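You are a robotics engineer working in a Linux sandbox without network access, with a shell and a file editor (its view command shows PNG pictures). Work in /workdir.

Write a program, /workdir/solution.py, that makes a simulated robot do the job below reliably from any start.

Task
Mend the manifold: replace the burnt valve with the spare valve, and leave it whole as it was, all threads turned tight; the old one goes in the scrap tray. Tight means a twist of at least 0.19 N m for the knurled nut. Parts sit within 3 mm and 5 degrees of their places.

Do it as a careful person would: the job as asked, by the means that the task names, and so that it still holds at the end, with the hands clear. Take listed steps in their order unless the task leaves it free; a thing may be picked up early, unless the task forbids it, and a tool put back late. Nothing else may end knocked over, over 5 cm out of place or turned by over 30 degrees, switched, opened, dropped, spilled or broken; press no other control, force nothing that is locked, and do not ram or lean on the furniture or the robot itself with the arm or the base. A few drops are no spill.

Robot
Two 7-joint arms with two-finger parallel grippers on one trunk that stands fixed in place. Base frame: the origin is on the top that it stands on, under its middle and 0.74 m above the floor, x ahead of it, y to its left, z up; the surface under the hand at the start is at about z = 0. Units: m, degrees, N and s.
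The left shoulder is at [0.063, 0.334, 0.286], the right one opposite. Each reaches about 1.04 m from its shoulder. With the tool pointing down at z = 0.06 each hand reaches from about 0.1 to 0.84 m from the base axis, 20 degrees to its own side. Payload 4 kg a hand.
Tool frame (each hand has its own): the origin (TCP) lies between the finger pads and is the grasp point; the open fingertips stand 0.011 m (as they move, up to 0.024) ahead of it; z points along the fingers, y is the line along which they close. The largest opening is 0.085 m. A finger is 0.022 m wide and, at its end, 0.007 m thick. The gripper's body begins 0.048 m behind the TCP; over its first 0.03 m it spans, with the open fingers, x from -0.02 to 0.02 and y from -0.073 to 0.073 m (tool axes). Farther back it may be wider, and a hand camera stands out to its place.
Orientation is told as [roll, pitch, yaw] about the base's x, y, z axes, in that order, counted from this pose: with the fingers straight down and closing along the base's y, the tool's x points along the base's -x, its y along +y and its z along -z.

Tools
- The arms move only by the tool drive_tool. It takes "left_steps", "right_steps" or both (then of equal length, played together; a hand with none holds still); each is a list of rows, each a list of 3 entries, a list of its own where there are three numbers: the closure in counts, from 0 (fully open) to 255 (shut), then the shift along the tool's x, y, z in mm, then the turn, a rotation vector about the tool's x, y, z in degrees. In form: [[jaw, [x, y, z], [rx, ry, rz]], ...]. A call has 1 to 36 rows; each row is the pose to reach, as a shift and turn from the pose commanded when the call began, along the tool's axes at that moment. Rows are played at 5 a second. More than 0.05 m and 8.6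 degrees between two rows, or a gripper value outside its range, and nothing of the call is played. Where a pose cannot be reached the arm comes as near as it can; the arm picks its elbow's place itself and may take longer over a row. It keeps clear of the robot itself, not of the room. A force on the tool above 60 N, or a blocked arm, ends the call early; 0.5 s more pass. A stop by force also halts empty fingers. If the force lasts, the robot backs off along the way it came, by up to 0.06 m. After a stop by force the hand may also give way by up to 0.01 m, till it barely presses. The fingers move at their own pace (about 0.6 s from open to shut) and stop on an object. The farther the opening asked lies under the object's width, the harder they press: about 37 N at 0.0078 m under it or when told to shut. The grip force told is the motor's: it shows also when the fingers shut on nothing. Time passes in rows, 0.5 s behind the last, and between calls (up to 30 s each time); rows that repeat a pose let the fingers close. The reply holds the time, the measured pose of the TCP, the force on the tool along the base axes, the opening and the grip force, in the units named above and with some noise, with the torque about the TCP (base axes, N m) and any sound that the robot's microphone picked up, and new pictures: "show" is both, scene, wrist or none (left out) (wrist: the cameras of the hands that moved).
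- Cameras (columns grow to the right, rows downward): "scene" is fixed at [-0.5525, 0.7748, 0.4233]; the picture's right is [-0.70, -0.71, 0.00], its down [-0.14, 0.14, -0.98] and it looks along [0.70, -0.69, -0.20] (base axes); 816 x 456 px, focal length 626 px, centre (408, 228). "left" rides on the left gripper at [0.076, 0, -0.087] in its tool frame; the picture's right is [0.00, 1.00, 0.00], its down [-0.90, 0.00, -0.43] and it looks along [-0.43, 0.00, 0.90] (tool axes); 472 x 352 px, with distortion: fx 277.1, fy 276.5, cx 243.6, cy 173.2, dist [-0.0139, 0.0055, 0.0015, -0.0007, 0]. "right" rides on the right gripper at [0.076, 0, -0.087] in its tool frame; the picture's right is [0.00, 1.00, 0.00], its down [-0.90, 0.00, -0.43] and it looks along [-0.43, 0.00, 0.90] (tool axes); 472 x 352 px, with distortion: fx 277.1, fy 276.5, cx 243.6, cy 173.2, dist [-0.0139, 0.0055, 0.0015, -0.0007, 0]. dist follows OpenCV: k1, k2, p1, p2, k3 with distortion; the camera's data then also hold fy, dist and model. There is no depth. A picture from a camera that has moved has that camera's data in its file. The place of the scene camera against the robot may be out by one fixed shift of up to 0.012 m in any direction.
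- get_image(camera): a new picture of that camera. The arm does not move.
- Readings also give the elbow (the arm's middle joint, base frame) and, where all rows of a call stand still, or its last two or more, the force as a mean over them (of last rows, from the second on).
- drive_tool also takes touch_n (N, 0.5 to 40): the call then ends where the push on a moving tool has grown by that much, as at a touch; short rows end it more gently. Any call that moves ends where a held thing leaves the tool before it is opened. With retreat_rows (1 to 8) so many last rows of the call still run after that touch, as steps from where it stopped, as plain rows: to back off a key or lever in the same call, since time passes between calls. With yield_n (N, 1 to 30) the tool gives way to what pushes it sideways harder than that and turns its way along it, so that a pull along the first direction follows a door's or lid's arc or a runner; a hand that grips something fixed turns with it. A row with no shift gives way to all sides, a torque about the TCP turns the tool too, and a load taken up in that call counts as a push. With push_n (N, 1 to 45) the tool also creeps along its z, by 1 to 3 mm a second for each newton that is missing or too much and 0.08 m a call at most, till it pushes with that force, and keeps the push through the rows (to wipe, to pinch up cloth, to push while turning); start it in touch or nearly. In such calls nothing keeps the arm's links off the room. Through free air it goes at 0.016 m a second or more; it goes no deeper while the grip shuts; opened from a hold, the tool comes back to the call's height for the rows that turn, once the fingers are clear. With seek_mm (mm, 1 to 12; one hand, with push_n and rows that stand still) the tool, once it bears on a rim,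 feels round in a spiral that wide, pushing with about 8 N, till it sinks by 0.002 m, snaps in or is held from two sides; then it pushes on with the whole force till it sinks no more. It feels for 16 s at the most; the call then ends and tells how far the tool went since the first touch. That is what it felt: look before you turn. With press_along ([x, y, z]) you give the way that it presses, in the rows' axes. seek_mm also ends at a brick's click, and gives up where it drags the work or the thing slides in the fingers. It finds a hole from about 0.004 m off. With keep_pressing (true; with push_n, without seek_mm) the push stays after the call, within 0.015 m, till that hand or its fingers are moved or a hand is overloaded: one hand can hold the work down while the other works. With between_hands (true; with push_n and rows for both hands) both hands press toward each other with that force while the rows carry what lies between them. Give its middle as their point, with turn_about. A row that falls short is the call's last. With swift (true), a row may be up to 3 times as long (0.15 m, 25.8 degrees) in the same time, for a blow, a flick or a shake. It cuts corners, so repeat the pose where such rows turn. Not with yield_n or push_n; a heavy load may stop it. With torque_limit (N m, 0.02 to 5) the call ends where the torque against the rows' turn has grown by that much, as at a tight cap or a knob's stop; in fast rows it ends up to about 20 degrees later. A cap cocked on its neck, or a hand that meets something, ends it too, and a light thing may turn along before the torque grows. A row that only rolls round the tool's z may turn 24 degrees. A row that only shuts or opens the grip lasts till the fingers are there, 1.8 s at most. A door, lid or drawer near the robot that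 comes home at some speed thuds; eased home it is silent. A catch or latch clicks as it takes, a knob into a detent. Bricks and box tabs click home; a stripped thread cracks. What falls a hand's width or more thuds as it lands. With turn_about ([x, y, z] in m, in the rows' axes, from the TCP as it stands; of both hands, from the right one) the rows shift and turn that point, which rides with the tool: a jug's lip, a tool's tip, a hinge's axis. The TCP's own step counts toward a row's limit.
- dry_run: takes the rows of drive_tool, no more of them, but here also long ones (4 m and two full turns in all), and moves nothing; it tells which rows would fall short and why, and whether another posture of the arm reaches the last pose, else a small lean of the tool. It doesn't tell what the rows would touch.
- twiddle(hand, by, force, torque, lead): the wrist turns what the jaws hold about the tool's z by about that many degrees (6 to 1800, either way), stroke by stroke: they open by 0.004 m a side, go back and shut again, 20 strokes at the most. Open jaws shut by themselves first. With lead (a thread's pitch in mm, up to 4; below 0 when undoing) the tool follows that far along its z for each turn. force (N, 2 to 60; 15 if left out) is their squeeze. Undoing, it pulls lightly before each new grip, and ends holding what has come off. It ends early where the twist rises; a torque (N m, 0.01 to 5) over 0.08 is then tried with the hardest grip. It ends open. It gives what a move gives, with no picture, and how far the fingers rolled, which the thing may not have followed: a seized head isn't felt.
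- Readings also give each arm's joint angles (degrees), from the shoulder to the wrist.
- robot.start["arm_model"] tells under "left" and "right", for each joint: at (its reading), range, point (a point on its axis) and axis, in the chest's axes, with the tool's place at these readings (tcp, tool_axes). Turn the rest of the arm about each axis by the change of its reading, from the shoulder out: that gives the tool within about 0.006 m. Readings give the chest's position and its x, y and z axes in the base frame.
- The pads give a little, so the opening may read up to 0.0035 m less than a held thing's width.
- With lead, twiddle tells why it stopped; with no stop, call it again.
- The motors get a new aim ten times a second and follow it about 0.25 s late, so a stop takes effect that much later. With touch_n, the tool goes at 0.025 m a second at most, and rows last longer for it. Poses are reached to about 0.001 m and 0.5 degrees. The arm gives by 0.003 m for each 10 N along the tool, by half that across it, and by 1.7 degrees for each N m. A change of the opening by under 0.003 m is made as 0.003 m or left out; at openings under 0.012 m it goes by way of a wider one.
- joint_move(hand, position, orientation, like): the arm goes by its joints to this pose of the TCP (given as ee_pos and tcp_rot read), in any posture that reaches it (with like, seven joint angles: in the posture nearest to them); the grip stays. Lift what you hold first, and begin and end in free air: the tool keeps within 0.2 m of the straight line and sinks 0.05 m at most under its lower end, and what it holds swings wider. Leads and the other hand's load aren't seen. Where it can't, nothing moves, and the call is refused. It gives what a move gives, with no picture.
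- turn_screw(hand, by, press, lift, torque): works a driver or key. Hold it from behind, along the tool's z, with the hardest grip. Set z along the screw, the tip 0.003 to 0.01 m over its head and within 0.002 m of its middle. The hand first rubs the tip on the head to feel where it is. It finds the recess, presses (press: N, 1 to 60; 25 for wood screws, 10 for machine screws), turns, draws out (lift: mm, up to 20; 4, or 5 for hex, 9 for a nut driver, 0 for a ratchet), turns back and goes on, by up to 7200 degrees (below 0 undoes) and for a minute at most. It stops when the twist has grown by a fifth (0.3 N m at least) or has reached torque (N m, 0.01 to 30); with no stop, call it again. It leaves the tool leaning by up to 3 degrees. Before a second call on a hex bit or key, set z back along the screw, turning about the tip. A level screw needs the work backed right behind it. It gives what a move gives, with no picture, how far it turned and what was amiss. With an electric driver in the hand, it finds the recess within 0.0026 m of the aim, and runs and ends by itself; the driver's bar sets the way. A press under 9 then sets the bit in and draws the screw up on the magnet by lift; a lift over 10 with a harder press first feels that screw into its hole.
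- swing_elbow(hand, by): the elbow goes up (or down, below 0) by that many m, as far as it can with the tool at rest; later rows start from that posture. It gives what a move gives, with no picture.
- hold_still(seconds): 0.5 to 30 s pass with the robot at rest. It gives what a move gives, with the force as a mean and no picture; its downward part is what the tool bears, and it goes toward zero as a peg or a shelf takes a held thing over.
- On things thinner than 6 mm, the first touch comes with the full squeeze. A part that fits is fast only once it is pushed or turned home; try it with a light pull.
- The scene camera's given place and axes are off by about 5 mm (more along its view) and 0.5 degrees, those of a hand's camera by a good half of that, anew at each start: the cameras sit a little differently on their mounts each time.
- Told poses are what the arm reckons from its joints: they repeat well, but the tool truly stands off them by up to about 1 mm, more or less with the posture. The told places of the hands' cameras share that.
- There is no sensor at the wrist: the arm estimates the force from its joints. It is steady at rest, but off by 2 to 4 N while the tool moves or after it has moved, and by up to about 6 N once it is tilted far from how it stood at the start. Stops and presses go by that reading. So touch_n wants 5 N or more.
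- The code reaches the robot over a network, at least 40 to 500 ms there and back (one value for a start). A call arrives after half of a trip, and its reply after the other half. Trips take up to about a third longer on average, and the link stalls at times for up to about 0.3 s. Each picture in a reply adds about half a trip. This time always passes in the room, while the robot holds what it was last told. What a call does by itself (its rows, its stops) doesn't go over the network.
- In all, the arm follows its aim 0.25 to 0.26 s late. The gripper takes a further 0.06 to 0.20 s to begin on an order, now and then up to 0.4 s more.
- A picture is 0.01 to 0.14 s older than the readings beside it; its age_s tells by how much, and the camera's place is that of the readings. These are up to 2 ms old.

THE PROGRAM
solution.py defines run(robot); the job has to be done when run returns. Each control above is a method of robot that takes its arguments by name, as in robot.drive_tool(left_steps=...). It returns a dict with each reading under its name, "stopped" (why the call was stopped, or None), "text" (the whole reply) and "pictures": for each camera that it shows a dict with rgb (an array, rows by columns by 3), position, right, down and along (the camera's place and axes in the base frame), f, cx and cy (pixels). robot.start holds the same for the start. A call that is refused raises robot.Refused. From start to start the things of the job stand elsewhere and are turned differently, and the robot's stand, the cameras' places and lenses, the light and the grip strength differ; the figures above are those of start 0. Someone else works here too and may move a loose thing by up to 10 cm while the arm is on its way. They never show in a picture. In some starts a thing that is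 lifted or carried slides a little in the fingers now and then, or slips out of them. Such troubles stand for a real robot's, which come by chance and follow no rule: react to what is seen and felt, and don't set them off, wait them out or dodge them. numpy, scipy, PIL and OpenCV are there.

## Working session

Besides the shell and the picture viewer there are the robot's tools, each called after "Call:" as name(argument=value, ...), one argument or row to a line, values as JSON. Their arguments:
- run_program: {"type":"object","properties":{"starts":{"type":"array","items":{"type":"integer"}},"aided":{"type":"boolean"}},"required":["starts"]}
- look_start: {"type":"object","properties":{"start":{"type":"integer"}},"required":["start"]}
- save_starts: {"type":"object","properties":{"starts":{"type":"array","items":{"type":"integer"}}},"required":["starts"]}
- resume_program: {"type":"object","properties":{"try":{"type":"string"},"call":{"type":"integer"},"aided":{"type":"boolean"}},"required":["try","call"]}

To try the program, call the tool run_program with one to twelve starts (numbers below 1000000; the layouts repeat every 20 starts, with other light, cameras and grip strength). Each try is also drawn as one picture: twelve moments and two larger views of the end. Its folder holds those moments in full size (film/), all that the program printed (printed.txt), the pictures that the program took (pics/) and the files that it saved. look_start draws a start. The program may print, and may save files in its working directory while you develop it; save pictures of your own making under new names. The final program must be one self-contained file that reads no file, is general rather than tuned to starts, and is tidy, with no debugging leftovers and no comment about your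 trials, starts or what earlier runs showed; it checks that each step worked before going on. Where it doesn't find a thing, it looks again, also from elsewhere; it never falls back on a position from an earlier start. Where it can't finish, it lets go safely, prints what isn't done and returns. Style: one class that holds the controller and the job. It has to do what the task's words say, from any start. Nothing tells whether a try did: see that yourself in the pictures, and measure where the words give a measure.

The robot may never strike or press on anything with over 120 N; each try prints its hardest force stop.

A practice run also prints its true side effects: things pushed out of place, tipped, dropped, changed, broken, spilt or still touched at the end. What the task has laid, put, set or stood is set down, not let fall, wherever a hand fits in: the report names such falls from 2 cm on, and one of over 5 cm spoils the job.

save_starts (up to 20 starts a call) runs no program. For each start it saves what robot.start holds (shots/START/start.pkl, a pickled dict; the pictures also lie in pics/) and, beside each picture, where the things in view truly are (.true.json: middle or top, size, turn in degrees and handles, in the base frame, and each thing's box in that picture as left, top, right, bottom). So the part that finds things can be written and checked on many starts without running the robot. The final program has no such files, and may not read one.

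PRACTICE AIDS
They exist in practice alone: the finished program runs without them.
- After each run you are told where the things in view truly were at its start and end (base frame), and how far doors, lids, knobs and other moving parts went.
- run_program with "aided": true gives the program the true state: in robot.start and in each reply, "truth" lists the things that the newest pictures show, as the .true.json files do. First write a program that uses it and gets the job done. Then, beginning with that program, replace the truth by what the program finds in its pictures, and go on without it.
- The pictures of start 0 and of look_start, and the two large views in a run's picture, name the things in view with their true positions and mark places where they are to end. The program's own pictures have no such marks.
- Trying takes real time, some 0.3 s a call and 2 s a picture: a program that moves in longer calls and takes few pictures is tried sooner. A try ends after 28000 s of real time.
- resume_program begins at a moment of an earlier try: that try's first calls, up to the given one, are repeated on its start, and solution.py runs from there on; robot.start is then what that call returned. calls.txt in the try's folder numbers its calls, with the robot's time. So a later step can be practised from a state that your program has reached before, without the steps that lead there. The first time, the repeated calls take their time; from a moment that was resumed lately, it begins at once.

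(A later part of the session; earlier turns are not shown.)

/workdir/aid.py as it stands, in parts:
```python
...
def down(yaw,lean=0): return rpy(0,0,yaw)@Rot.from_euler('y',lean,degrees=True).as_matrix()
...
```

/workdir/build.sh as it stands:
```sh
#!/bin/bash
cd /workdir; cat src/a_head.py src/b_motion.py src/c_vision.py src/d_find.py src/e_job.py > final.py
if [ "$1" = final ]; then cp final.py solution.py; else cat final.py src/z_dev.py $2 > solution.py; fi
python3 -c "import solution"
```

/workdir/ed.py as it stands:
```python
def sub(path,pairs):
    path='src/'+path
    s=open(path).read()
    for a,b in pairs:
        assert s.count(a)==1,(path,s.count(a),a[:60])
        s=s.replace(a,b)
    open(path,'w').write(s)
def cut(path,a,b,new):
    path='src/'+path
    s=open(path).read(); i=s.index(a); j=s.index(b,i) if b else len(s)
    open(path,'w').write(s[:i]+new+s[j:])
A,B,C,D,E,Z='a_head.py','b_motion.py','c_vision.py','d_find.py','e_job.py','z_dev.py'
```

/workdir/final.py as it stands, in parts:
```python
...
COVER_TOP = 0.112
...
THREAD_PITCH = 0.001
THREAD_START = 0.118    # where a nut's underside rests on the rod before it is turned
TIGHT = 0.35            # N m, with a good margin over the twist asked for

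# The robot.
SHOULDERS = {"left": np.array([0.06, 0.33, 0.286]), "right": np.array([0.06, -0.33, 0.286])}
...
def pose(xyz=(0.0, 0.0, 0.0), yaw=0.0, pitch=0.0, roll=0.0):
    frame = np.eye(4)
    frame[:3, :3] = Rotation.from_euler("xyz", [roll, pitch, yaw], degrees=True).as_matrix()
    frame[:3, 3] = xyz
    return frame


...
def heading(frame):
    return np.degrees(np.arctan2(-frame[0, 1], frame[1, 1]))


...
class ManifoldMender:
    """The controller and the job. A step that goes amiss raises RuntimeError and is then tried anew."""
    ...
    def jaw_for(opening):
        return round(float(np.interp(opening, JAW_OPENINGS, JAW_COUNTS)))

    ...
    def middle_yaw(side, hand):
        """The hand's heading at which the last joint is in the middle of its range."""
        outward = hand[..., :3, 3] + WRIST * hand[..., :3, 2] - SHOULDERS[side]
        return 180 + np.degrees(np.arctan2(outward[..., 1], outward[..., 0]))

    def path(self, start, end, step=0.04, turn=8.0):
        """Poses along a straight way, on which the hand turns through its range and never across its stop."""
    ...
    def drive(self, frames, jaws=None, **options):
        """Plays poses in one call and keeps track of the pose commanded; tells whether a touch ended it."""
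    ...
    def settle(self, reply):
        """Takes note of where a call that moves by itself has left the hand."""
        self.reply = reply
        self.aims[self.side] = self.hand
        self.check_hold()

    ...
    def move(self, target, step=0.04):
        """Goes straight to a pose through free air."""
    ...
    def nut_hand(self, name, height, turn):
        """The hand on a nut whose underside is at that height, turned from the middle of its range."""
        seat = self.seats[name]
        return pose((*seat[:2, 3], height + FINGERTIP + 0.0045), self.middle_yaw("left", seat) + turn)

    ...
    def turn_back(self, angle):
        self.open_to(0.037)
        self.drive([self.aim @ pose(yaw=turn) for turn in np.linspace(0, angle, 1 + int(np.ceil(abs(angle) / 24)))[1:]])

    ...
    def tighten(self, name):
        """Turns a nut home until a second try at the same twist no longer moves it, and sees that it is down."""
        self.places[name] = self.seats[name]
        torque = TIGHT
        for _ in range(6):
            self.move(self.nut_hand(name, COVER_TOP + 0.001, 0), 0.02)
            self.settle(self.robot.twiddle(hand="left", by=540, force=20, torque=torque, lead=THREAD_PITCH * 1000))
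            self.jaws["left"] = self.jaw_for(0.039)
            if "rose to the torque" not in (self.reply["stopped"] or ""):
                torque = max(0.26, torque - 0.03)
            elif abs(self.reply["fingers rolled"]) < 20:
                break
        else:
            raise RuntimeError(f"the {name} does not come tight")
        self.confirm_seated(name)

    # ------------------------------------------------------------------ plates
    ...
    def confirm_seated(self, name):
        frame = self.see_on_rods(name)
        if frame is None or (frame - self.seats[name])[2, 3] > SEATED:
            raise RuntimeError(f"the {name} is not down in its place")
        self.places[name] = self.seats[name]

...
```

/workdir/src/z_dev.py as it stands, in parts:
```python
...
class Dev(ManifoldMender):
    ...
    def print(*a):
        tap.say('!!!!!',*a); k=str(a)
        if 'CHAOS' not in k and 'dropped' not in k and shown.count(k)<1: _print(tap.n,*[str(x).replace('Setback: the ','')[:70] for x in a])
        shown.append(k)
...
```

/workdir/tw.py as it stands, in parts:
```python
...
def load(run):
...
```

```bash
cd /workdir; tail -12 runs/024_start45/calls.txt;  tail -9 runs/024_start41/calls.txt; python3 - <<'E'
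import pickle
s=pickle.load(open('shots/0/start.pkl','rb'))
print([(j['range']) for j in s['arm_model']['left']['joints']] if isinstance(s['arm_model']['left'],dict) and 'joints' in s['arm_model']['left'] else s['arm_model']['left'])
E
```

```text
104 510.0 s drive_tool
105 521.5 s twiddle
106 521.6 s get_image
107 522.5 s drive_tool
108 533.9 s twiddle
109 534.0 s get_image
110 534.9 s drive_tool
111 594.8 s twiddle
112 594.9 s get_image
113 597.8 s drive_tool
114 598.6 s drive_tool
115 599.4 s drive_tool
102 484.4 s drive_tool
103 496.4 s twiddle
104 496.8 s get_image
105 498.2 s drive_tool
106 556.4 s twiddle
107 556.8 s get_image
108 559.3 s drive_tool
109 560.4 s drive_tool
110 561.4 s drive_tool
{'at': [36.8, 28.43, -3.34, 53.38, 1.62, 98.17, 140.58], 'range': [[-175.0, 175.0], [-126.0, 126.0], [-175.0, 175.0], [2.0, 145.0], [-175.0, 175.0], [-117.0, 117.0], [-175.0, 175.0]], 'point': [[0.06, 0.33, -0.1283], [0.0632, 0.3343, 0.0], [0.1472, 0.2794, 0.185], [0.2234, 0.2145, 0.3702], [0.3784, 0.0784, 0.4002], [0.4592, 0.0115, 0.4154], [0.4592, 0.0113, 0.2479]], 'axis': [[0.0, 0.0, -1.0], [0.5991, 0.8007, 0.0], [0.3812, -0.2852, 0.8794], [0.6391, 0.7686, -0.0277], [0.7636, -0.6297, 0.143], [0.6362, 0.7715, 0.0002], [0.0008, -0.0004, -1.0]], 'slides': [False, False, False, False, False, False, False], 'tcp': [0.4594, 0.0112, 0.1059], 'tool_axes': [[-1.0, 0.0016, -0.0008], [0.0016, 1.0, -0.0004], [0.0008, -0.0004, -1.0]]}
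```

```bash
cd /workdir; cat > x5.py <<'E'

def run(robot):
    print(robot.start['text'][:420])
    d=ManifoldMender(robot)
    d.jaws['left']=d.jaw_for(0.039)
    home=pose((0.24,-0.078,0.14)); home=pose(home[:3,3],d.middle_yaw('left',home))
    print(heading(home))
    for i in range(3):
        d.drive(d.path(d.aim,home,0.02)); r=d.reply
        print(r['left_ee_pos'],r['left_tcp_rot'],r['left_joint angles'],r['text'][-200:])
        d.aims['left']=d.hand
E
cat final.py x5.py > solution.py; python3 -c "import solution"
```

```text
(no output)
```

Call:
resume_program(
  try="024_start41",
  call=106,
)

```text
start 41: the program ran to its end; ended at 561 s after 3 calls; force stops 0; side effects: none; picture: runs/025_start41/film.png
truly, at the start (base frame, m): grey valve middle [0.24, -0.061, 0.037], turned -90.0 degrees; spare valve middle [0.233, -0.268, 0.009], turned 7.0 degrees; feed plate middle [0.24, -0.044, 0.07], turned -90.0 degrees; grey valve middle [0.24, -0.061, 0.087], turned -90.0 degrees; end cover middle [0.24, -0.05, 0.104], turned -90.0 degrees; knurled nut middle [0.24, -0.022, 0.12], turned -90.0 degrees; knurled nut middle [0.24, -0.078, 0.12], turned -90.0 degrees; burnt valve middle [0.24, -0.061, 0.053], turned -90.0 degrees; scrap tray top [0.27, 0.2, 0.004], turned -90.0 degrees; valve leaflet middle [0.586, -0.107, 0.133], turned -81.0 degrees; scrap tray middle [0.27, 0.2, 0.015], turned -90.0 degrees
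truly, at the end (base frame, m): grey valve middle [0.24, -0.061, 0.037], turned -90.0 degrees; spare valve middle [0.233, -0.268, 0.009], turned 7.0 degrees; feed plate middle [0.24, -0.044, 0.07], turned -90.0 degrees; grey valve middle [0.24, -0.061, 0.087], turned -90.0 degrees; end cover middle [0.24, -0.05, 0.104], turned -90.0 degrees; knurled nut middle [0.24, -0.022, 0.12], turned -90.0 degrees; knurled nut middle [0.24, -0.078, 0.12], turned -131.0 degrees; burnt valve middle [0.24, -0.061, 0.053], turned -90.0 degrees; scrap tray top [0.27, 0.2, 0.004], turned -90.0 degrees; scrap tray middle [0.27, 0.2, 0.015], turned -90.0 degrees; valve leaflet middle [0.586, -0.107, 0.133], turned -81.0 degrees
time_s: 556.4
left_ee_pos: [0.24, -0.0789, 0.141]
left_tcp_rot: [0.2, -0.1, -86.9]
left_contact_force: [1.1, 1.0, 1.4]
left_mean force: [0.72, 0.87, 1.41]
left_torque: [-0.18, 0.22, 0.18]
left_opening: 0.0404
left_grip_force: 0.0
left_joint angles: [26.3, 51.3, -71.8, 99.4, 52.3, 69.9, 154.6]
left_elbow: [0.3549, 0.1952, 0.554]
right_ee_pos: [0.2801, -0.6002, 0.3601]
right_tcp_rot: [-0.1, -0.1, 89.9]
right_contact_fo
113.80594351845772
[0.2387, -0.0778, 0.1402] [0.2, -0.2, -128.3] [31.2, 88.9, -118.1, 99.9, 83.8, 117.3, 175.4] ht_elbow: [0.082, -0.3589, 0.705]
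left joints allow a turn about the tool's z of: [0.0, -360.0]
chest position: [0.0001, -0.0002, 0.286]
chest axes: [[1.0, 0.0, 0.0], [0.0, 1.0, 0.0], [0.0, 0.0, 1.0]]
[0.2377, -0.0773, 0.1407] [0.3, 0.0, -128.7] [31.3, 88.8, -118.0, 100.1, 83.7, 117.3, 175.6] ht_elbow: [0.082, -0.3589, 0.705]
left joints allow a turn about the tool's z of: [0.0, -360.0]
chest position: [0.0001, -0.0002, 0.286]
chest axes: [[1.0, 0.0, 0.0], [0.0, 1.0, 0.0], [0.0, 0.0, 1.0]]
[0.2369, -0.0768, 0.1402] [0.2, 0.0, -128.7] [31.3, 88.8, -118.0, 100.2, 83.6, 117.3, 175.4] ht_elbow: [0.082, -0.3589, 0.705]
left joints allow a turn about the tool's z of: [0.0, -360.0]
chest position: [0.0001, -0.0002, 0.286]
chest axes: [[1.0, 0.0, 0.0], [0.0, 1.0, 0.0], [0.0, 0.0, 1.0]]
```

```bash
cd /workdir; cp -r src old/src025; python3 - <<'E'
exec(open('ed.py').read())
sub(E,[('''        """Turns a nut home until a second try at the same twist no longer moves it, and sees that it is down."""
        self.places[name] = self.seats[name]
        torque = TIGHT
        for _ in range(6):
            self.move(self.nut_hand(name, COVER_TOP + 0.001, 0), 0.02)
            self.settle(self.robot.twiddle(hand="left", by=540, force=20, torque=torque, lead=THREAD_PITCH * 1000))
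            self.jaws["left"] = self.jaw_for(0.039)
            if "rose to the torque" not in (self.reply["stopped"] or ""):
                torque = max(0.26, torque - 0.03)
            elif abs(self.reply["fingers rolled"]) < 20:
                break
        else:
            raise RuntimeError(f"the {name} does not come tight")
        self.confirm_seated(name)
''','''        """Turns a nut home until it has borne the twist in two grips, and sees that it is down."""
        self.places[name] = self.seats[name]
        torque, borne = TIGHT, 0
        for _ in range(7):
            self.move(self.nut_hand(name, COVER_TOP + 0.001, 0), 0.02)
            self.settle(self.robot.twiddle(hand="left", by=540, force=20, torque=torque, lead=THREAD_PITCH * 1000))
            self.jaws["left"] = self.jaw_for(0.039)
            if "rose to the torque" in (self.reply["stopped"] or ""):
                borne += 1
            else:
                torque = max(TIGHT_ENOUGH, torque - 0.03)
            wrist_roll = self.reply["left_joint angles"][6]
            if abs(wrist_roll) > 60:
                self.turn_back(wrist_roll)
            if borne == 2:
                return self.confirm_seated(name)
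        raise RuntimeError(f"the {name} does not come tight")
''')])
sub(A,[('''TIGHT = 0.35            # N m, with a good margin over the twist asked for
''','''TIGHT = 0.35            # N m, with a good margin over the twist asked for
TIGHT_ENOUGH = 0.26     # N m, for fingers that slip on the knurl before that
''')])
E
./build.sh; cat src/d_find.py
```

```text
    # ------------------------------------------------------------------ finding things

    def look(self):
        """Takes a picture with the working hand at rest, and notes the bare table that it shows."""
        self.drive([self.aim], show="wrist")
        view = self.make_view(self.side, self.reply)
        bare = cv2.erode(np.uint8(view.labels == TABLE), np.ones((3, 3), np.uint8))
        _, patches, sizes, _ = cv2.connectedComponentsWithStats(bare)
        bare = (bare > 0) & (sizes[patches, cv2.CC_STAT_AREA] > 3000)
        self.ground |= self.sample(bare, self.project(view, self.cells), False)
        return view

    def solids(self, *ignored):
        """The solid pieces of all known things but these, each with its corners in the base frame."""
        things = {**self.places, **({self.held: self.hand @ self.grip} if self.held else {})}
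        return [Record(name=name, colour=prism.colour, corners=placed(frame, corners_of([prism])))
                for name, frame in things.items() if name not in ignored
                for prism in SHAPES[name] if prism.z1 - prism.z0 > 0.002]

    def without_others(self, view, name):
        """The view with what the other known things account for marked as such."""
        labels = view.labels.copy()
        for solid in self.solids(name):
            hull = cv2.convexHull(np.round(self.project(view, solid.corners)).astype(np.int32))
            patch = cv2.dilate(cv2.fillConvexPoly(np.zeros_like(labels), hull, 1), np.ones((5, 5), np.uint8)) > 0
            fitting = LIKENESS[solid.colour or MIXED] > 0.45
            fitting[[GREY, DARK]] |= solid.colour != RED
            labels[patch & fitting[labels]] = KNOWN
            if solid.name == self.held:
                labels[patch] = HIDDEN
        return Record(**{**vars(view), "labels": labels})

    def guesses(self, view, name, near):
        """Rough poses for a loose thing. One that has fallen may lie any way up, and one that is lost at any slant."""
        margin = 0.02 if name in NUTS else 0.085
        allowed = cv2.distanceTransform(np.uint8(~self.ground), cv2.DIST_L2, 5) * CELL < margin
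        if near is not None:
            allowed &= norm(self.cells[..., :2] - near[:2, 3], axis=2) < 0.13
        turns, layers = [0], [self.cells[allowed]]
        if name in self.fallen:
            relief = self.relief(name)
            turns, layers = [0, 180, 90, -90], [(self.cells + relief[..., None] * (0, 0, 1))[allowed]]
        if name in self.lost:
            perch = cv2.dilate(relief, np.ones((13, 13))) - 0.006
            turns += [40, 140, -40, -140]
            layers += [(self.cells + perch[..., None] * (0, 0, 1))[allowed & (perch > relief)]]
        turns = [turn for turn in turns if turn >= 0 or name not in NUTS]
        return [frame for turn, places in product(turns, layers) for frame in self.scan(view, name, turn, places)]

    def locate(self, view, name, near=None):
        """The best sighting of a loose thing, or None."""
        lost, relief = name in self.lost, self.relief(name) * (name in self.fallen)
        view = view if lost else self.without_others(view, name)
        others = [middle_of(other, frame) for other, frame in self.places.items()
                  if other != name and TRAY not in (name, other)]
        sightings, needed = [], 0.85 if lost else 0.7 if name in self.fallen else 0.6
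        for guess in ([] if near is None else [near]) + self.guesses(view, name, near):
            spin = 0 if name in NUTS and abs(guess[2, 2]) > 0.9 else 8
            seen = self.refine(view, name, guess, (0.006, 0.006, 0, 0, 0, spin))
            uneven = np.ptp(relief[tuple(self.cell_of(placed(guess, self.outline(name, 0.004))).T)])
            if seen.edges < 0.85 and (lost or uneven):
                propped = self.refine(view, name, seen.frame, (0.006, 0.006, 0.004, 8, 8, spin))
                lowest = placed(propped.frame, self.models[name].corners)[:, 2].min()
                seen = propped if propped.edges > seen.edges + 0.12 and lowest > -0.003 else seen
            seen.score += 0.05 * (guess is near)
            taken = any(norm(middle - middle_of(name, seen.frame)) < 0.012 for middle in others)
            if seen.edges > needed and seen.colours > 0.65 and not taken:
                sightings.append(seen)
        best, known = max(sightings, key=lambda seen: seen.score, default=None), self.places.get(name)
        if best and known is not None and name in (COVER, TRAY) and best.frame[:3, 0] @ known[:3, 0] < 0:
            best.frame = best.frame @ pose(yaw=180)
        return best

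    def post_views(self):
        """Pictures from one high place after another, all over the table."""
        for side, x, y, yaw in POSTS:
            post = pose((x, y, HIGH), yaw)
            if apart(self.aims[side], post)[0] < 0.01:
                working, self.side = self.side, side
                view = self.look()
                self.side = working
                yield view
                continue
            self.use(side)
            self.rise()
            if self.reaches(post):
                self.travel(post)
                yield self.look()

    def survey(self):
        """Finds the manifold, the tray and the spare valve, and maps the free table."""
        sightings = {name: [] for name in ("manifold", TRAY, SPARE)}
        for count, view in enumerate(self.post_views(), 1):
            for name, found in sightings.items():
                found += filter(None, [self.locate(view, name)])
            if count >= 5 and all(sightings.values()):
                break
        for name, found in sightings.items():
            if not found:
                raise RuntimeError(f"the {name} was not found")
            self.places[name] = max(found, key=lambda seen: seen.score).frame
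            self.claim_ground(name)
        self.use("left")

    def claim_ground(self, name):
        """Counts the table under and just around a known thing as table."""
        corners = self.models[name].corners
        local = placed(inv(self.places[name]), self.cells)
        near = (local > corners.min(axis=0) - 0.02) & (local < corners.max(axis=0) + 0.02)
        self.ground |= near[..., :2].all(axis=2)

    def measure_manifold(self):
        """Looks at the manifold from all round, which gives both its exact place and the camera's."""
        rough = self.places["manifold"]
        middle = self.middle_yaw("left", rough)
        views = []
        self.travel(pose((*rough[:2, 3], 0.23), middle - 135))
        for height, yaw in ((0.23, -135), (0.155, -135), (0.155, -45), (0.155, 45), (0.155, 135), (0.23, 45)):
            self.move(pose((*rough[:2, 3], height), middle + yaw))
            views.append(self.look())
        fits = []
        for turn in (0, 180):
            self.mounts["left"] = np.eye(4)
            fit = self.fit(views, "manifold", rough @ pose(yaw=turn), (0.005, 0.005, 0, 0, 0, 4),
                           (14, 10, 6, 4, 3, 2, 2), calibrate=True)
            fits.append(Record(**vars(fit), mount=self.mounts["left"]))
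        best = max(fits, key=lambda fit: fit.edges + fit.colours)
        if best.edges < 0.65:
            self.mounts["left"] = np.eye(4)
            raise RuntimeError("the manifold could not be measured")
        del self.places["manifold"]
        self.places["foot"], self.mounts["left"] = best.frame, best.mount
        self.flip = 0 if abs(wrapped(heading(best.frame) - middle)) < 120 else 180
        self.seats = {name: raised(best.frame, STACK_FOOT + level * PLATE_PITCH) for level, name in enumerate(STACK)}
        self.seats.update({name: best.frame @ pose((x, 0, COVER_TOP)) for name, x in NUTS.items()})
        self.places.update(self.seats)
        self.seats[SPARE] = self.seats[SCRAP]

    def on_rods(self, name):
        frame = self.places[name]
        in_line = norm((frame - self.seats[name])[:2, 3]) < SEATED
        return name != self.held and in_line and frame[2, 3] > STACK_FOOT - SEATED

    def see_on_rods(self, name):
        """Looks down on the manifold; gives the pose of a part that is uppermost on the rods, or None."""
        seat = self.seats[name]
        self.travel(backed(seat @ pose(yaw=self.flip), CARRY))
        view = self.look()
        slacks = [(0.001, 0.001, 0.004, *turns) for turns in ([(0, 0, 0)] if name in NUTS else [(0, 0, 1), (1, 1, 1)])]
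        heights = np.arange(0, ROD_TIP - seat[2, 3], 0.006)
        fits = [self.refine(view, name, raised(seat, height), slack) for height, slack in product(heights, slacks)]
        good = [fit for fit in fits if fit.edges > 0.68 and fit.colours > 0.55
                and norm((fit.frame - seat)[:2, 3]) < 0.003 and (fit.frame - seat)[2, 3] > -SEATED]
        return max(good, key=lambda fit: fit.score).frame if good else None

    def search(self, name):
        """Looks for a thing that is not where it was: on the rods, from where the hand is, then from all over."""
        self.rise()
        if name in self.seats and norm((self.places[name] - self.seats[name])[:2, 3]) < 0.03:
            frame = self.see_on_rods(name)
            if frame is not None:
                self.places[name] = frame
                return
        found = []
        for count, view in enumerate(chain([self.look()], self.post_views())):
            found += filter(None, [self.locate(view, name)])
            best = max(found, key=lambda seen: seen.score, default=None)
            if best and (min(best.edges, best.colours) > 0.85 or count >= 5):
                break
        if not found:
            if name in self.seats:
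                (self.lost if name in self.fallen else self.fallen).add(name)
            raise RuntimeError(f"the {name} was not found")
        self.places[name] = best.frame

    def level_camera(self, view, name):
        """Corrects the height of a camera by a plate that lies in its picture."""
        frame = self.places[name]
        seen = self.refine(view, name, frame, (0.006, 0.006, 0.004, 0, 0, 4))
        if seen.edges > 0.9 and tilt(frame) % 90 < 1:
            camera = raised(view.camera @ self.mounts[view.side], (frame - seen.frame)[2, 3])
            self.mounts[view.side] = inv(view.camera) @ camera

    def still_there(self, name):
        """Looks at a loose thing again and notes its pose; tells whether it has stayed put."""
        known, view = self.places[name], self.look()
        if self.side == "right" and name not in NUTS:
            self.level_camera(view, name)
        seen = self.locate(view, name, known)
        if not seen:
            self.search(name)
            return False
        self.places[name] = seen.frame
        distance, angle = apart(known, seen.frame)
        return distance < 0.004 and angle < 6

    def measure_grip(self):
        """Sees how the held part sits in the fingers, since it may have slid; tells whether that was made out."""
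        view = self.look()
        tips, best = view.hand @ pose((0, 0, -0.015)), None
        for dz, pitch, dx in product((0, -0.006, -0.012), (0, -8, 8), (0, -0.007, 0.007)):
            start = tips @ pose((dx, 0, dz), pitch=pitch) @ inv(tips) @ view.hand @ self.grip
            seen = self.refine(view, self.held, start, (0.004, 0.0005, 0.004, 0.3, 5, 0.3), view.hand)
            best = seen if best is None or seen.edges > best.edges + 0.04 else best
            if best.edges > 0.87:
                break
        if best.edges > 0.65:
            self.grip = inv(view.hand) @ best.frame
        return best.edges > 0.65

    # ------------------------------------------------------------------ room for the hand

    def relief(self, *ignored):
        """A map of the height of all known things but these."""
        heights = np.zeros(self.ground.shape)
        for solid in self.solids(*ignored):
            hull = cv2.convexHull(self.cell_of(solid.corners)[:, ::-1].astype(np.int32))
            patch = np.zeros_like(heights)
            cv2.fillConvexPoly(patch, hull, solid.corners[:, 2].max())
            if solid.name == TRAY:
                patch[cv2.erode(patch, np.ones((5, 5))) > 0] = TRAY_FLOOR
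            heights = np.maximum(heights, patch.round(3))
        return heights

    def obstacles(self, *ignored):
        """For each height that things have, a map of the distance to what is at least that high."""
        unknown = cv2.morphologyEx(np.uint8(self.ground), cv2.MORPH_CLOSE, np.ones((3, 3))) == 0
        heights = np.where(unknown, 0.29, self.relief(*ignored))
        levels = np.unique(heights)
        maps = [cv2.distanceTransform(np.uint8(heights < level), cv2.DIST_L2, 5) * CELL for level in levels]
        return Record(levels=levels, maps=np.array(maps + [np.ones_like(maps[0])]))

    def cell_of(self, points):
        cells = np.round((points[..., :2] - (GRID_X[0], GRID_Y[0])) / CELL).astype(int)
        return np.clip(cells, 0, np.array(self.ground.shape) - 1)

    def clearance(self, frames, points, obstacles):
        """For each pose, how far sideways the points riding on it stay from anything as high as they are."""
        points = np.einsum("nij,kj->nki", frames[:, :3, :3], points) + frames[:, None, :3, 3]
        level = np.searchsorted(obstacles.levels, np.maximum(points[..., 2] - 0.002, 0.001))
        cells = self.cell_of(points)
        return obstacles.maps[level, cells[..., 0], cells[..., 1]].min(axis=1)

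    def hand_points(self, opening, held=None):
        """Points on the outside of the fingers, the gripper, its camera and what it holds."""
        half = opening / 2
        bends = (half + 0.008, -0.023), (half + 0.018, 0.01), (0.072, 0.048), (0.072, 0.078)
        profile = np.vstack([np.linspace(lower, upper, 4) for lower, upper in zip(bends, bends[1:])])
        points = [(x, sign * y, z) for y, z in profile for x in (-0.013, 0.013) for sign in (-1, 1)]
        points += product((-0.02, 0.02), np.linspace(-0.06, 0.06, 7), [0.048])
        points += product(np.linspace(-0.11, -0.03, 5), np.linspace(-0.04, 0.04, 5), (0.072, 0.13))
        points += [point for z in (0.08, 0.17, 0.26) for point in circle(0.046, 12, z)]
        if held:
            points += list(placed(self.grip, self.outline(held, 0)))
        return np.array(points)

    def outline(self, name, margin):
        """Points all through the box that holds a thing with that margin."""
        corners = self.models[name].corners
        low, high = corners.min(axis=0) - margin, corners.max(axis=0) + margin
        return np.array(list(product(*(np.linspace(a, b, 2 + int((b - a) / 0.02)) for a, b in zip(low, high)))))

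    def in_range(self, side, hands):
        """A quick test of which hand poses lie within an arm's length and its last joint's range."""
        stretch = norm(hands[:, :3, 3] + WRIST * hands[:, :3, 2] - SHOULDERS[side], axis=1)
        yaws = np.degrees(np.arctan2(-hands[:, 0, 1], hands[:, 1, 1]))
        return (stretch > 0.245) & (stretch < 0.715) & (np.abs(wrapped(yaws - self.middle_yaw(side, hands))) < 152)

    def first_reachable(self, hands, later=None):
        """The index of the first hand pose that the working arm can come down to (and then to the later one)."""
        self.rise()
        for _ in range(2):
            obstacles, refused = self.obstacles(self.held), []
            for index, hand in enumerate(hands):
                if len(refused) == 15:
                    break
                if any(distance < 0.04 and angle < 4 for distance, angle in (apart(hand, other) for other in refused)):
                    continue
                way = [*self.route(backed(hand, CARRY), obstacles), raised(hand, -0.003), backed(hand, CARRY)]
                if self.reaches(*way, *([] if later is None else [backed(later[index], CARRY), later[index]])):
                    return index
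                refused.append(hand)
            if not self.untwist():
                break
        return None

    def plain_hold(self):
        """The hand's pose in a part's frame for the grip with which it is fitted."""
        return pose((0, 0, FINGERTIP + 0.004), self.flip)

    def holds(self, name):
        """The ways to take a loose part, the better first: each an arm and poses of its hand in the part's frame.

        A nut that is not upright is best taken with a lean from which the hand can turn it by a quarter.
        """
        over = turned_over(name, self.places[name])
        rest = lying(name, over)
        turns, shifts, height = (self.flip, self.flip + 180), (0,), 0.004
        if name in NUTS and over in (0, 180):
            ahead = heading(self.places["foot"]) - heading(self.places[name] @ inv(rest))
            turns = ahead + np.array(sorted(range(-150, 181, 30), key=abs))
        elif name not in NUTS:
            shifts = (0.02, -0.02, 0) if over == 180 and name != SCRAP else (0, 0.02, -0.02)
            height = 0.022 if abs(over) == 90 else height

        def hold(lean, shift, turn, along=0.0, height=height):
            tips = (along, 0, height + 0.011 * abs(np.sin(np.radians(lean))))
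            return inv(rest) @ pose((shift, 0, 0), turn) @ pose(tips, pitch=lean) @ pose((0, 0, FINGERTIP))

        groups = [(side, [hold(*choice) for choice in product(leans, shifts, turns)])
                  for leans, side in product(((0, 12, -12), (22, -22, 30, -30, 42)), SHOULDERS)]
        if name in NUTS and over == 180:
            groups.insert(0, ("left", [hold(60, 0, turn, -0.0055, 0.002) for turn in turns]))
        elif name in NUTS and over:
            groups.insert(0, ("left", [hold(-30, 0, 90 + over, 0, 0.002), hold(60, 0, 90 - over, -0.004, 0.002)]))
        return [(side, np.array(holds)) for side, holds in groups]

    def plan_grasp(self, name):
        """Chooses the arm for picking a loose part up; gives the hand's pose in the part's frame, or None."""
        frame, obstacles = self.places[name], self.obstacles(name)
        points = self.hand_points(self.width_of(name, frame) + SPREAD)
        for needed, (side, holds) in product((0.008, 0.001), self.holds(name)):
            hands = frame @ holds
            ways = [hands, hands @ pose((0, 0, 0.045))] + [[backed(hand, z) for hand in hands] for z in (0.12, CARRY)]
            room = np.min([self.clearance(np.array(way), points, obstacles) for way in ways], axis=0)
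            usable = self.in_range(side, hands) & (room >= needed)
            if usable.any():
                self.use(side)
                index = self.first_reachable(hands[usable])
                if index is not None:
                    return holds[usable][index]
        return None

    def ways_out(self, name, obstacles):
        """The shifts along which a hemmed-in part can slide, those that give it most room first."""
        frame, outline, worth = self.places[name], self.outline(name, 0), {}
        for distance, direction in product((0.05, 0.08, 0.12), circle(1, 12)):
            way = np.array([pose(gone * direction) @ raised(frame, 0.003) for gone in np.linspace(0.03, distance, 6)])
            room = self.clearance(way, outline, obstacles)
            head_room = self.clearance(np.array([pose((*way[-1, :2, 3], 0.07))]), np.zeros((1, 3)), obstacles)[0]
            stretch = min(norm((way[-1, :3, 3] - shoulder)[:2]) for shoulder in SHOULDERS.values())
            if room.min() > 0 and stretch < 0.6:
                worth[tuple(distance * direction)] = min(head_room, 0.1) + 2 * min(room[-1], 0.04) - 0.2 * distance
        return [np.array(shift) for shift in sorted(worth, key=worth.get, reverse=True)]

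    def plan_drag(self, name):
        """Chooses the arm; gives the pose of its shut hand on a hemmed-in part, and the shift that frees it."""
        obstacles, points = self.obstacles(name), self.hand_points(0)
        middle = raised(pose(middle_of(name, self.places[name])), 0.005)
        hands = np.array([middle @ pose(yaw=yaw, pitch=lean) @ pose((-0.011 * np.sign(lean), 0, FINGERTIP))
                          for lean in (0, 15, -15, 30, -30, 45) for yaw in range(0, 360, 30)])
        approach = [np.array([backed(hand, height) for hand in hands]) for height in (0.12, CARRY)]
        for shift, side in product(self.ways_out(name, obstacles)[:8], SHOULDERS):
            way = [pose(share * shift) @ hands for share in np.linspace(0, 1, 5)]
            room = np.min([self.clearance(frames, points, obstacles) for frames in approach + way], axis=0)
            usable = self.in_range(side, hands) & self.in_range(side, way[-1]) & (room > 0.001)
            if usable.any():
                self.use(side)
                index = self.first_reachable(hands[usable], way[-1][usable])
                if index is not None:
                    return hands[usable][index], shift
        raise RuntimeError(f"the {name} lies where no hand can get at it")

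    def best_rest(self):
        """The way up, as near to upright as the grip allows, in which the held part can be set down."""
        turns = (0, 90, -90, 180) if self.held in NUTS else (0, 50, -50, 180)
        points = placed(inv(self.grip), self.hand_points(self.opening))
        lowest = [min(placed(lying(self.held, turn), points)[:, 2].min(), -0.006) for turn in turns]
        return lying(self.held, turns[np.argmax(lowest)])

    def plan_spot(self):
        """A free place near the manifold for the held part, where the left hand can take it up again."""
        name, foot, rest = self.held, self.places["foot"], self.best_rest()
        obstacles = self.obstacles(name)
        places = self.cells[::3, ::3][self.ground[::3, ::3]]
        places = places[norm(places - foot[:3, 3], axis=1) < 0.7]
        choices = np.arange(-180, 180, 30) if name in NUTS else np.arange(-120, 121, 30)
        turns = np.repeat(choices, len(places))
        spots = np.repeat([pose(yaw=heading(foot) + turn) for turn in choices], len(places), axis=0)
        spots[:, :3, 3] = np.tile(places, (len(choices), 1))
        hands, later = spots @ rest @ inv(self.grip), spots @ self.plain_hold()
        if name in NUTS and tilt(rest) > 45:
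            later = spots @ pose(yaw=180 * (rest[0, 2] < -0.7), pitch=60) @ pose((0, 0, 0.035))
        stretch = norm(spots[:, :2, 3] - SHOULDERS["left"][:2], axis=1)
        usable = self.in_range(self.side, hands) & self.in_range("left", later) & (stretch > 0.27) & (stretch < 0.67)
        spots, hands, later, turns = spots[usable], hands[usable], later[usable], turns[usable]
        points = self.hand_points(self.opening + SPREAD)
        room = np.min([self.clearance(spots, self.outline(name, 0.02) * (1, 1, 0), obstacles),
                       self.clearance(later, points, obstacles), self.clearance(hands, points, obstacles),
                       self.clearance(hands @ pose((0, 0, 0.1)), points, obstacles)], axis=0)
        head_room = self.clearance(spots, np.array([(0, 0, 0.07)]), obstacles)
        cost = (norm(spots[:, :3, 3] - foot[:3, 3], axis=1) + 0.0005 * np.abs(turns)
                - 8 * np.minimum(room, 0.025) - 2.5 * np.minimum(head_room, 0.15))
        order = [index for index in np.argsort(cost) if room[index] > 0.008]
        index = self.first_reachable(hands[order], later[order] if self.side == "left" else None)
        if index is None:
            raise RuntimeError(f"there is no room to set the {name} down")
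        return spots[order[index]] @ rest
```

```bash
cd /workdir; ./build.sh final; cmp final.py solution.py && wc -l solution.py; grep -n -i -E "truth|open\(|pickle|chaos|debug|start [0-9]" solution.py; python3 -m pyflakes solution.py 2>/dev/null; awk 'length>120' solution.py | wc -l
```

```text
1503 solution.py
0
```

Call:
run_program(
  starts=[100,101,102,103,104,105,106,107,108,109],
)

```text
start 100: the program ran to its end; ended at 833 s after 350 calls; force stops 0; side effects: none; picture: runs/026_start100/film.png
truly, at the start (base frame, m): grey valve middle [0.24, -0.161, 0.037], turned -90.0 degrees; spare valve middle [0.219, -0.52, 0.009], turned -152.0 degrees; feed plate middle [0.24, -0.144, 0.07], turned -90.0 degrees; grey valve middle [0.24, -0.161, 0.087], turned -90.0 degrees; end cover middle [0.24, -0.15, 0.104], turned -90.0 degrees; knurled nut middle [0.24, -0.122, 0.12], turned -90.0 degrees; knurled nut middle [0.24, -0.178, 0.12], turned -90.0 degrees; burnt valve middle [0.24, -0.161, 0.053], turned -90.0 degrees; scrap tray top [0.27, 0.1, 0.004], turned -90.0 degrees; valve leaflet middle [0.561, 0.025, 0.133], turned -97.0 degrees; scrap tray middle [0.27, 0.1, 0.015], turned -90.0 degrees
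truly, at the end (base frame, m): grey valve middle [0.24, -0.161, 0.037], turned -90.0 degrees; spare valve middle [0.241, -0.16, 0.053], turned -90.0 degrees; feed plate middle [0.241, -0.145, 0.07], turned -90.0 degrees; grey valve middle [0.24, -0.161, 0.087], turned -90.0 degrees; end cover middle [0.24, -0.151, 0.104], turned -90.0 degrees; knurled nut middle [0.24, -0.122, 0.12], turned -89.0 degrees; knurled nut middle [0.24, -0.178, 0.12], turned 114.0 degrees; burnt valve middle [0.27, 0.1, 0.013], turned -90.0 degrees; scrap tray top [0.27, 0.1, 0.004], turned -90.0 degrees; scrap tray middle [0.27, 0.1, 0.015], turned -90.0 degrees; valve leaflet middle [0.561, 0.025, 0.133], turned -97.0 degrees
The manifold is mended.

start 101: the program ran to its end; ended at 884 s after 345 calls; force stops 0; side effects: none; picture: runs/026_start101/film.png
truly, at the start (base frame, m): grey valve middle [0.24, -0.061, 0.037], turned -90.0 degrees; spare valve middle [0.233, -0.268, 0.009], turned 7.0 degrees; feed plate middle [0.24, -0.044, 0.07], turned -90.0 degrees; grey valve middle [0.24, -0.061, 0.087], turned -90.0 degrees; end cover middle [0.24, -0.05, 0.104], turned -90.0 degrees; knurled nut middle [0.24, -0.022, 0.12], turned -90.0 degrees; knurled nut middle [0.24, -0.078, 0.12], turned -90.0 degrees; burnt valve middle [0.24, -0.061, 0.053], turned -90.0 degrees; scrap tray top [0.27, 0.2, 0.004], turned -90.0 degrees; valve leaflet middle [0.586, -0.107, 0.133], turned -81.0 degrees; scrap tray middle [0.27, 0.2, 0.015], turned -90.0 degrees
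truly, at the end (base frame, m): grey valve middle [0.24, -0.061, 0.037], turned -90.0 degrees; spare valve middle [0.24, -0.061, 0.053], turned -90.0 degrees; feed plate middle [0.24, -0.045, 0.07], turned -90.0 degrees; grey valve middle [0.24, -0.061, 0.087], turned -90.0 degrees; end cover middle [0.24, -0.05, 0.104], turned -90.0 degrees; knurled nut middle [0.24, -0.022, 0.12], turned 112.0 degrees; knurled nut middle [0.24, -0.078, 0.12], turned -121.0 degrees; burnt valve middle [0.272, 0.197, 0.013], turned -90.0 degrees; scrap tray top [0.27, 0.2, 0.004], turned -90.0 degrees; scrap tray middle [0.27, 0.2, 0.015], turned -90.0 degrees; valve leaflet middle [0.586, -0.107, 0.133], turned -81.0 degrees
The manifold is mended.

start 102: the program ran to its end; ended at 1013 s after 413 calls; force stops 0; side effects: none; picture: runs/026_start102/film.png
truly, at the start (base frame, m): grey valve middle [0.24, -0.161, 0.037], turned -90.0 degrees; spare valve middle [0.224, -0.343, 0.009], turned -28.0 degrees; feed plate middle [0.24, -0.144, 0.07], turned -90.0 degrees; grey valve middle [0.24, -0.161, 0.087], turned -90.0 degrees; end cover middle [0.24, -0.15, 0.104], turned -90.0 degrees; knurled nut middle [0.24, -0.122, 0.12], turned -90.0 degrees; knurled nut middle [0.24, -0.178, 0.12], turned -90.0 degrees; burnt valve middle [0.24, -0.161, 0.053], turned -90.0 degrees; scrap tray top [0.27, 0.1, 0.004], turned -90.0 degrees; valve leaflet middle [0.533, -0.007, 0.133], turned -91.0 degrees; scrap tray middle [0.27, 0.1, 0.015], turned -90.0 degrees
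truly, at the end (base frame, m): grey valve middle [0.24, -0.161, 0.037], turned -90.0 degrees; spare valve middle [0.24, -0.161, 0.053], turned -90.0 degrees; feed plate middle [0.24, -0.144, 0.07], turned -90.0 degrees; grey valve middle [0.24, -0.161, 0.087], turned -90.0 degrees; end cover middle [0.24, -0.151, 0.104], turned -90.0 degrees; knurled nut middle [0.24, -0.122, 0.12], turned -118.0 degrees; knurled nut middle [0.24, -0.178, 0.12], turned 32.0 degrees; burnt valve middle [0.271, 0.099, 0.013], turned 90.0 degrees; scrap tray top [0.27, 0.1, 0.004], turned -90.0 degrees; scrap tray middle [0.27, 0.1, 0.015], turned -90.0 degrees; valve leaflet middle [0.533, -0.007, 0.133], turned -91.0 degrees
Setback: the second nut slipped out of the fingers.
Setback: the second nut slipped out of the fingers.
The manifold is mended.

start 103: the program ran to its end; ended at 846 s after 353 calls; force stops 0; side effects: none; picture: runs/026_start103/film.png
truly, at the start (base frame, m): grey valve middle [0.19, -0.06, 0.037], turned -90.0 degrees; spare valve middle [0.288, -0.257, 0.009], turned -108.0 degrees; feed plate middle [0.19, -0.044, 0.07], turned -90.0 degrees; grey valve middle [0.19, -0.061, 0.087], turned -90.0 degrees; end cover middle [0.19, -0.05, 0.104], turned -90.0 degrees; knurled nut middle [0.19, -0.022, 0.12], turned -90.0 degrees; knurled nut middle [0.19, -0.078, 0.12], turned -90.0 degrees; burnt valve middle [0.19, -0.06, 0.053], turned -90.0 degrees; scrap tray top [0.22, 0.2, 0.004], turned -90.0 degrees; valve leaflet middle [0.473, 0.071, 0.133], turned -86.0 degrees; scrap tray middle [0.22, 0.2, 0.015], turned -90.0 degrees
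truly, at the end (base frame, m): grey valve middle [0.19, -0.061, 0.037], turned -90.0 degrees; spare valve middle [0.189, -0.06, 0.053], turned -90.0 degrees; feed plate middle [0.19, -0.044, 0.07], turned -90.0 degrees; grey valve middle [0.19, -0.061, 0.087], turned -90.0 degrees; end cover middle [0.189, -0.051, 0.104], turned -90.0 degrees; knurled nut middle [0.19, -0.022, 0.12], turned -121.0 degrees; knurled nut middle [0.19, -0.078, 0.12], turned 112.0 degrees; burnt valve middle [0.227, 0.191, 0.013], turned 90.0 degrees; scrap tray top [0.22, 0.2, 0.004], turned -90.0 degrees; valve leaflet middle [0.473, 0.071, 0.133], turned -86.0 degrees; scrap tray middle [0.22, 0.2, 0.015], turned -90.0 degrees
Setback: the grey valve slipped out of the fingers.
The manifold is mended.

start 104: the program ran to its end; ended at 1190 s after 433 calls; force stops 0; side effects: none; picture: runs/026_start104/film.png
truly, at the start (base frame, m): grey valve middle [0.24, -0.061, 0.037], turned -90.0 degrees; spare valve middle [0.185, -0.271, 0.009], turned 85.0 degrees; feed plate middle [0.24, -0.044, 0.07], turned -90.0 degrees; grey valve middle [0.24, -0.061, 0.087], turned -90.0 degrees; end cover middle [0.24, -0.05, 0.104], turned -90.0 degrees; knurled nut middle [0.24, -0.022, 0.12], turned -90.0 degrees; knurled nut middle [0.24, -0.078, 0.12], turned -90.0 degrees; burnt valve middle [0.24, -0.061, 0.053], turned -90.0 degrees; scrap tray top [0.27, 0.2, 0.004], turned -90.0 degrees; valve leaflet middle [0.55, -0.107, 0.133], turned -90.0 degrees; scrap tray middle [0.27, 0.2, 0.015], turned -90.0 degrees
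truly, at the end (base frame, m): grey valve middle [0.24, -0.061, 0.037], turned -90.0 degrees; spare valve middle [0.24, -0.061, 0.053], turned -90.0 degrees; feed plate middle [0.24, -0.045, 0.07], turned -90.0 degrees; grey valve middle [0.239, -0.061, 0.087], turned -90.0 degrees; end cover middle [0.24, -0.051, 0.104], turned -90.0 degrees; knurled nut middle [0.24, -0.022, 0.12], turned -117.0 degrees; knurled nut middle [0.24, -0.078, 0.12], turned -123.0 degrees; burnt valve middle [0.271, 0.198, 0.013], turned -90.0 degrees; scrap tray top [0.27, 0.2, 0.004], turned -90.0 degrees; valve leaflet middle [0.55, -0.107, 0.133], turned -90.0 degrees; scrap tray middle [0.27, 0.2, 0.015], turned -90.0 degrees
Setback: the first nut slipped out of the fingers.
The manifold is mended.

start 105: the program ran to its end; ended at 776 s after 323 calls; force stops 0; side effects: none; picture: runs/026_start105/film.png
truly, at the start (base frame, m): grey valve middle [0.24, -0.061, 0.037], turned -90.0 degrees; spare valve middle [0.123, -0.183, 0.009], turned 129.0 degrees; feed plate middle [0.24, -0.044, 0.07], turned -90.0 degrees; grey valve middle [0.24, -0.061, 0.087], turned -90.0 degrees; end cover middle [0.24, -0.05, 0.104], turned -90.0 degrees; knurled nut middle [0.24, -0.022, 0.12], turned -90.0 degrees; knurled nut middle [0.24, -0.078, 0.12], turned -90.0 degrees; burnt valve middle [0.24, -0.061, 0.053], turned -90.0 degrees; valve leaflet middle [0.498, 0.047, 0.133], turned -72.0 degrees; scrap tray middle [0.27, 0.2, 0.015], turned -90.0 degrees
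truly, at the end (base frame, m): grey valve middle [0.24, -0.061, 0.037], turned -90.0 degrees; spare valve middle [0.241, -0.061, 0.053], turned -90.0 degrees; feed plate middle [0.24, -0.045, 0.07], turned -91.0 degrees; grey valve middle [0.241, -0.061, 0.087], turned -90.0 degrees; end cover middle [0.24, -0.051, 0.104], turned -90.0 degrees; knurled nut middle [0.24, -0.022, 0.12], turned -114.0 degrees; knurled nut middle [0.24, -0.078, 0.12], turned -122.0 degrees; burnt valve middle [0.271, 0.197, 0.013], turned -90.0 degrees; scrap tray top [0.27, 0.2, 0.004], turned -90.0 degrees; valve leaflet middle [0.498, 0.047, 0.133], turned -72.0 degrees; scrap tray middle [0.27, 0.2, 0.015], turned -90.0 degrees
The manifold is mended.

start 106: the program ran to its end; ended at 916 s after 328 calls; force stops 0; side effects: none; picture: runs/026_start106/film.png
truly, at the start (base frame, m): grey valve middle [0.24, -0.11, 0.037], turned -90.0 degrees; spare valve middle [0.189, -0.26, 0.009], turned 149.0 degrees; feed plate middle [0.24, -0.094, 0.07], turned -90.0 degrees; grey valve middle [0.24, -0.111, 0.087], turned -90.0 degrees; end cover middle [0.24, -0.1, 0.104], turned -90.0 degrees; knurled nut middle [0.24, -0.072, 0.12], turned -90.0 degrees; knurled nut middle [0.24, -0.128, 0.12], turned -90.0 degrees; burnt valve middle [0.24, -0.11, 0.053], turned -90.0 degrees; valve leaflet middle [0.505, -0.025, 0.133], turned -73.0 degrees; scrap tray middle [0.27, 0.15, 0.015], turned -90.0 degrees
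truly, at the end (base frame, m): grey valve middle [0.24, -0.11, 0.037], turned -90.0 degrees; spare valve middle [0.24, -0.111, 0.053], turned -90.0 degrees; feed plate middle [0.239, -0.095, 0.07], turned -90.0 degrees; grey valve middle [0.24, -0.111, 0.087], turned -90.0 degrees; end cover middle [0.24, -0.101, 0.104], turned -90.0 degrees; knurled nut middle [0.24, -0.072, 0.12], turned -117.0 degrees; knurled nut middle [0.24, -0.128, 0.12], turned -124.0 degrees; burnt valve middle [0.27, 0.148, 0.013], turned -90.0 degrees; scrap tray top [0.27, 0.15, 0.004], turned -90.0 degrees; valve leaflet middle [0.505, -0.025, 0.133], turned -73.0 degrees; scrap tray middle [0.27, 0.15, 0.015], turned -90.0 degrees
The manifold is mended.

start 107: the program ran to its end; ended at 845 s after 342 calls; force stops 0; side effects: none; picture: runs/026_start107/film.png
truly, at the start (base frame, m): grey valve middle [0.24, -0.061, 0.037], turned -90.0 degrees; spare valve middle [0.143, -0.213, 0.009], turned 22.0 degrees; feed plate middle [0.24, -0.044, 0.07], turned -90.0 degrees; grey valve middle [0.24, -0.061, 0.087], turned -90.0 degrees; end cover middle [0.24, -0.05, 0.104], turned -90.0 degrees; knurled nut middle [0.24, -0.022, 0.12], turned -90.0 degrees; knurled nut middle [0.24, -0.078, 0.12], turned -90.0 degrees; burnt valve middle [0.24, -0.061, 0.053], turned -90.0 degrees; scrap tray top [0.27, 0.2, 0.004], turned -90.0 degrees; valve leaflet middle [0.575, -0.088, 0.133], turned -85.0 degrees; scrap tray middle [0.27, 0.2, 0.015], turned -90.0 degrees
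truly, at the end (base frame, m): grey valve middle [0.24, -0.061, 0.037], turned -90.0 degrees; spare valve middle [0.24, -0.061, 0.053], turned -90.0 degrees; feed plate middle [0.24, -0.045, 0.07], turned -90.0 degrees; grey valve middle [0.24, -0.061, 0.087], turned -90.0 degrees; end cover middle [0.24, -0.051, 0.104], turned -90.0 degrees; knurled nut middle [0.24, -0.022, 0.12], turned -118.0 degrees; knurled nut middle [0.24, -0.078, 0.12], turned -124.0 degrees; burnt valve middle [0.271, 0.198, 0.013], turned -90.0 degrees; scrap tray top [0.27, 0.2, 0.004], turned -90.0 degrees; valve leaflet middle [0.575, -0.088, 0.133], turned -85.0 degrees; scrap tray middle [0.27, 0.2, 0.015], turned -90.0 degrees
The manifold is mended.

start 108: the program ran to its end; ended at 970 s after 362 calls; force stops 0; side effects: none; picture: runs/026_start108/film.png
truly, at the start (base frame, m): grey valve middle [0.24, -0.16, 0.037], turned -90.0 degrees; spare valve middle [0.243, -0.471, 0.009], turned 86.0 degrees; feed plate middle [0.24, -0.144, 0.07], turned -90.0 degrees; grey valve middle [0.24, -0.161, 0.087], turned -90.0 degrees; end cover middle [0.24, -0.15, 0.104], turned -90.0 degrees; knurled nut middle [0.24, -0.122, 0.12], turned -90.0 degrees; knurled nut middle [0.24, -0.178, 0.12], turned -90.0 degrees; burnt valve middle [0.24, -0.16, 0.053], turned -90.0 degrees; valve leaflet middle [0.609, -0.201, 0.133], turned -91.0 degrees
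truly, at the end (base frame, m): grey valve middle [0.24, -0.161, 0.037], turned -90.0 degrees; spare valve middle [0.241, -0.161, 0.053], turned -90.0 degrees; feed plate middle [0.24, -0.144, 0.07], turned -90.0 degrees; grey valve middle [0.24, -0.16, 0.087], turned -90.0 degrees; end cover middle [0.241, -0.15, 0.104], turned -90.0 degrees; knurled nut middle [0.24, -0.122, 0.12], turned -148.0 degrees; knurled nut middle [0.24, -0.178, 0.12], turned 145.0 degrees; burnt valve middle [0.27, 0.099, 0.013], turned -90.0 degrees; scrap tray top [0.27, 0.1, 0.004], turned -90.0 degrees; scrap tray middle [0.27, 0.1, 0.015], turned -90.0 degrees; valve leaflet middle [0.609, -0.201, 0.133], turned -91.0 degrees
The manifold is mended.

start 109: the program ran to its end; ended at 816 s after 328 calls; force stops 0; side effects: none; picture: runs/026_start109/film.png
truly, at the start (base frame, m): grey valve middle [0.19, -0.161, 0.037], turned -90.0 degrees; spare valve middle [0.234, -0.307, 0.009], turned -39.0 degrees; feed plate middle [0.19, -0.144, 0.07], turned -90.0 degrees; grey valve middle [0.19, -0.161, 0.087], turned -90.0 degrees; end cover middle [0.19, -0.15, 0.104], turned -90.0 degrees; knurled nut middle [0.19, -0.122, 0.12], turned -90.0 degrees; knurled nut middle [0.19, -0.178, 0.12], turned -90.0 degrees; burnt valve middle [0.19, -0.161, 0.053], turned -90.0 degrees; scrap tray top [0.22, 0.1, 0.004], turned -90.0 degrees; valve leaflet middle [0.55, -0.141, 0.133], turned -96.0 degrees
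truly, at the end (base frame, m): grey valve middle [0.19, -0.161, 0.037], turned -90.0 degrees; spare valve middle [0.191, -0.16, 0.053], turned -90.0 degrees; feed plate middle [0.19, -0.144, 0.07], turned -90.0 degrees; grey valve middle [0.19, -0.161, 0.087], turned -90.0 degrees; end cover middle [0.19, -0.15, 0.104], turned -90.0 degrees; knurled nut middle [0.19, -0.122, 0.12], turned 113.0 degrees; knurled nut middle [0.19, -0.178, 0.12], turned 109.0 degrees; burnt valve middle [0.219, 0.099, 0.013], turned -90.0 degrees; scrap tray top [0.22, 0.1, 0.004], turned -90.0 degrees; scrap tray middle [0.22, 0.1, 0.015], turned -90.0 degrees; valve leaflet middle [0.55, -0.141, 0.133], turned -96.0 degrees
The manifold is mended.
```

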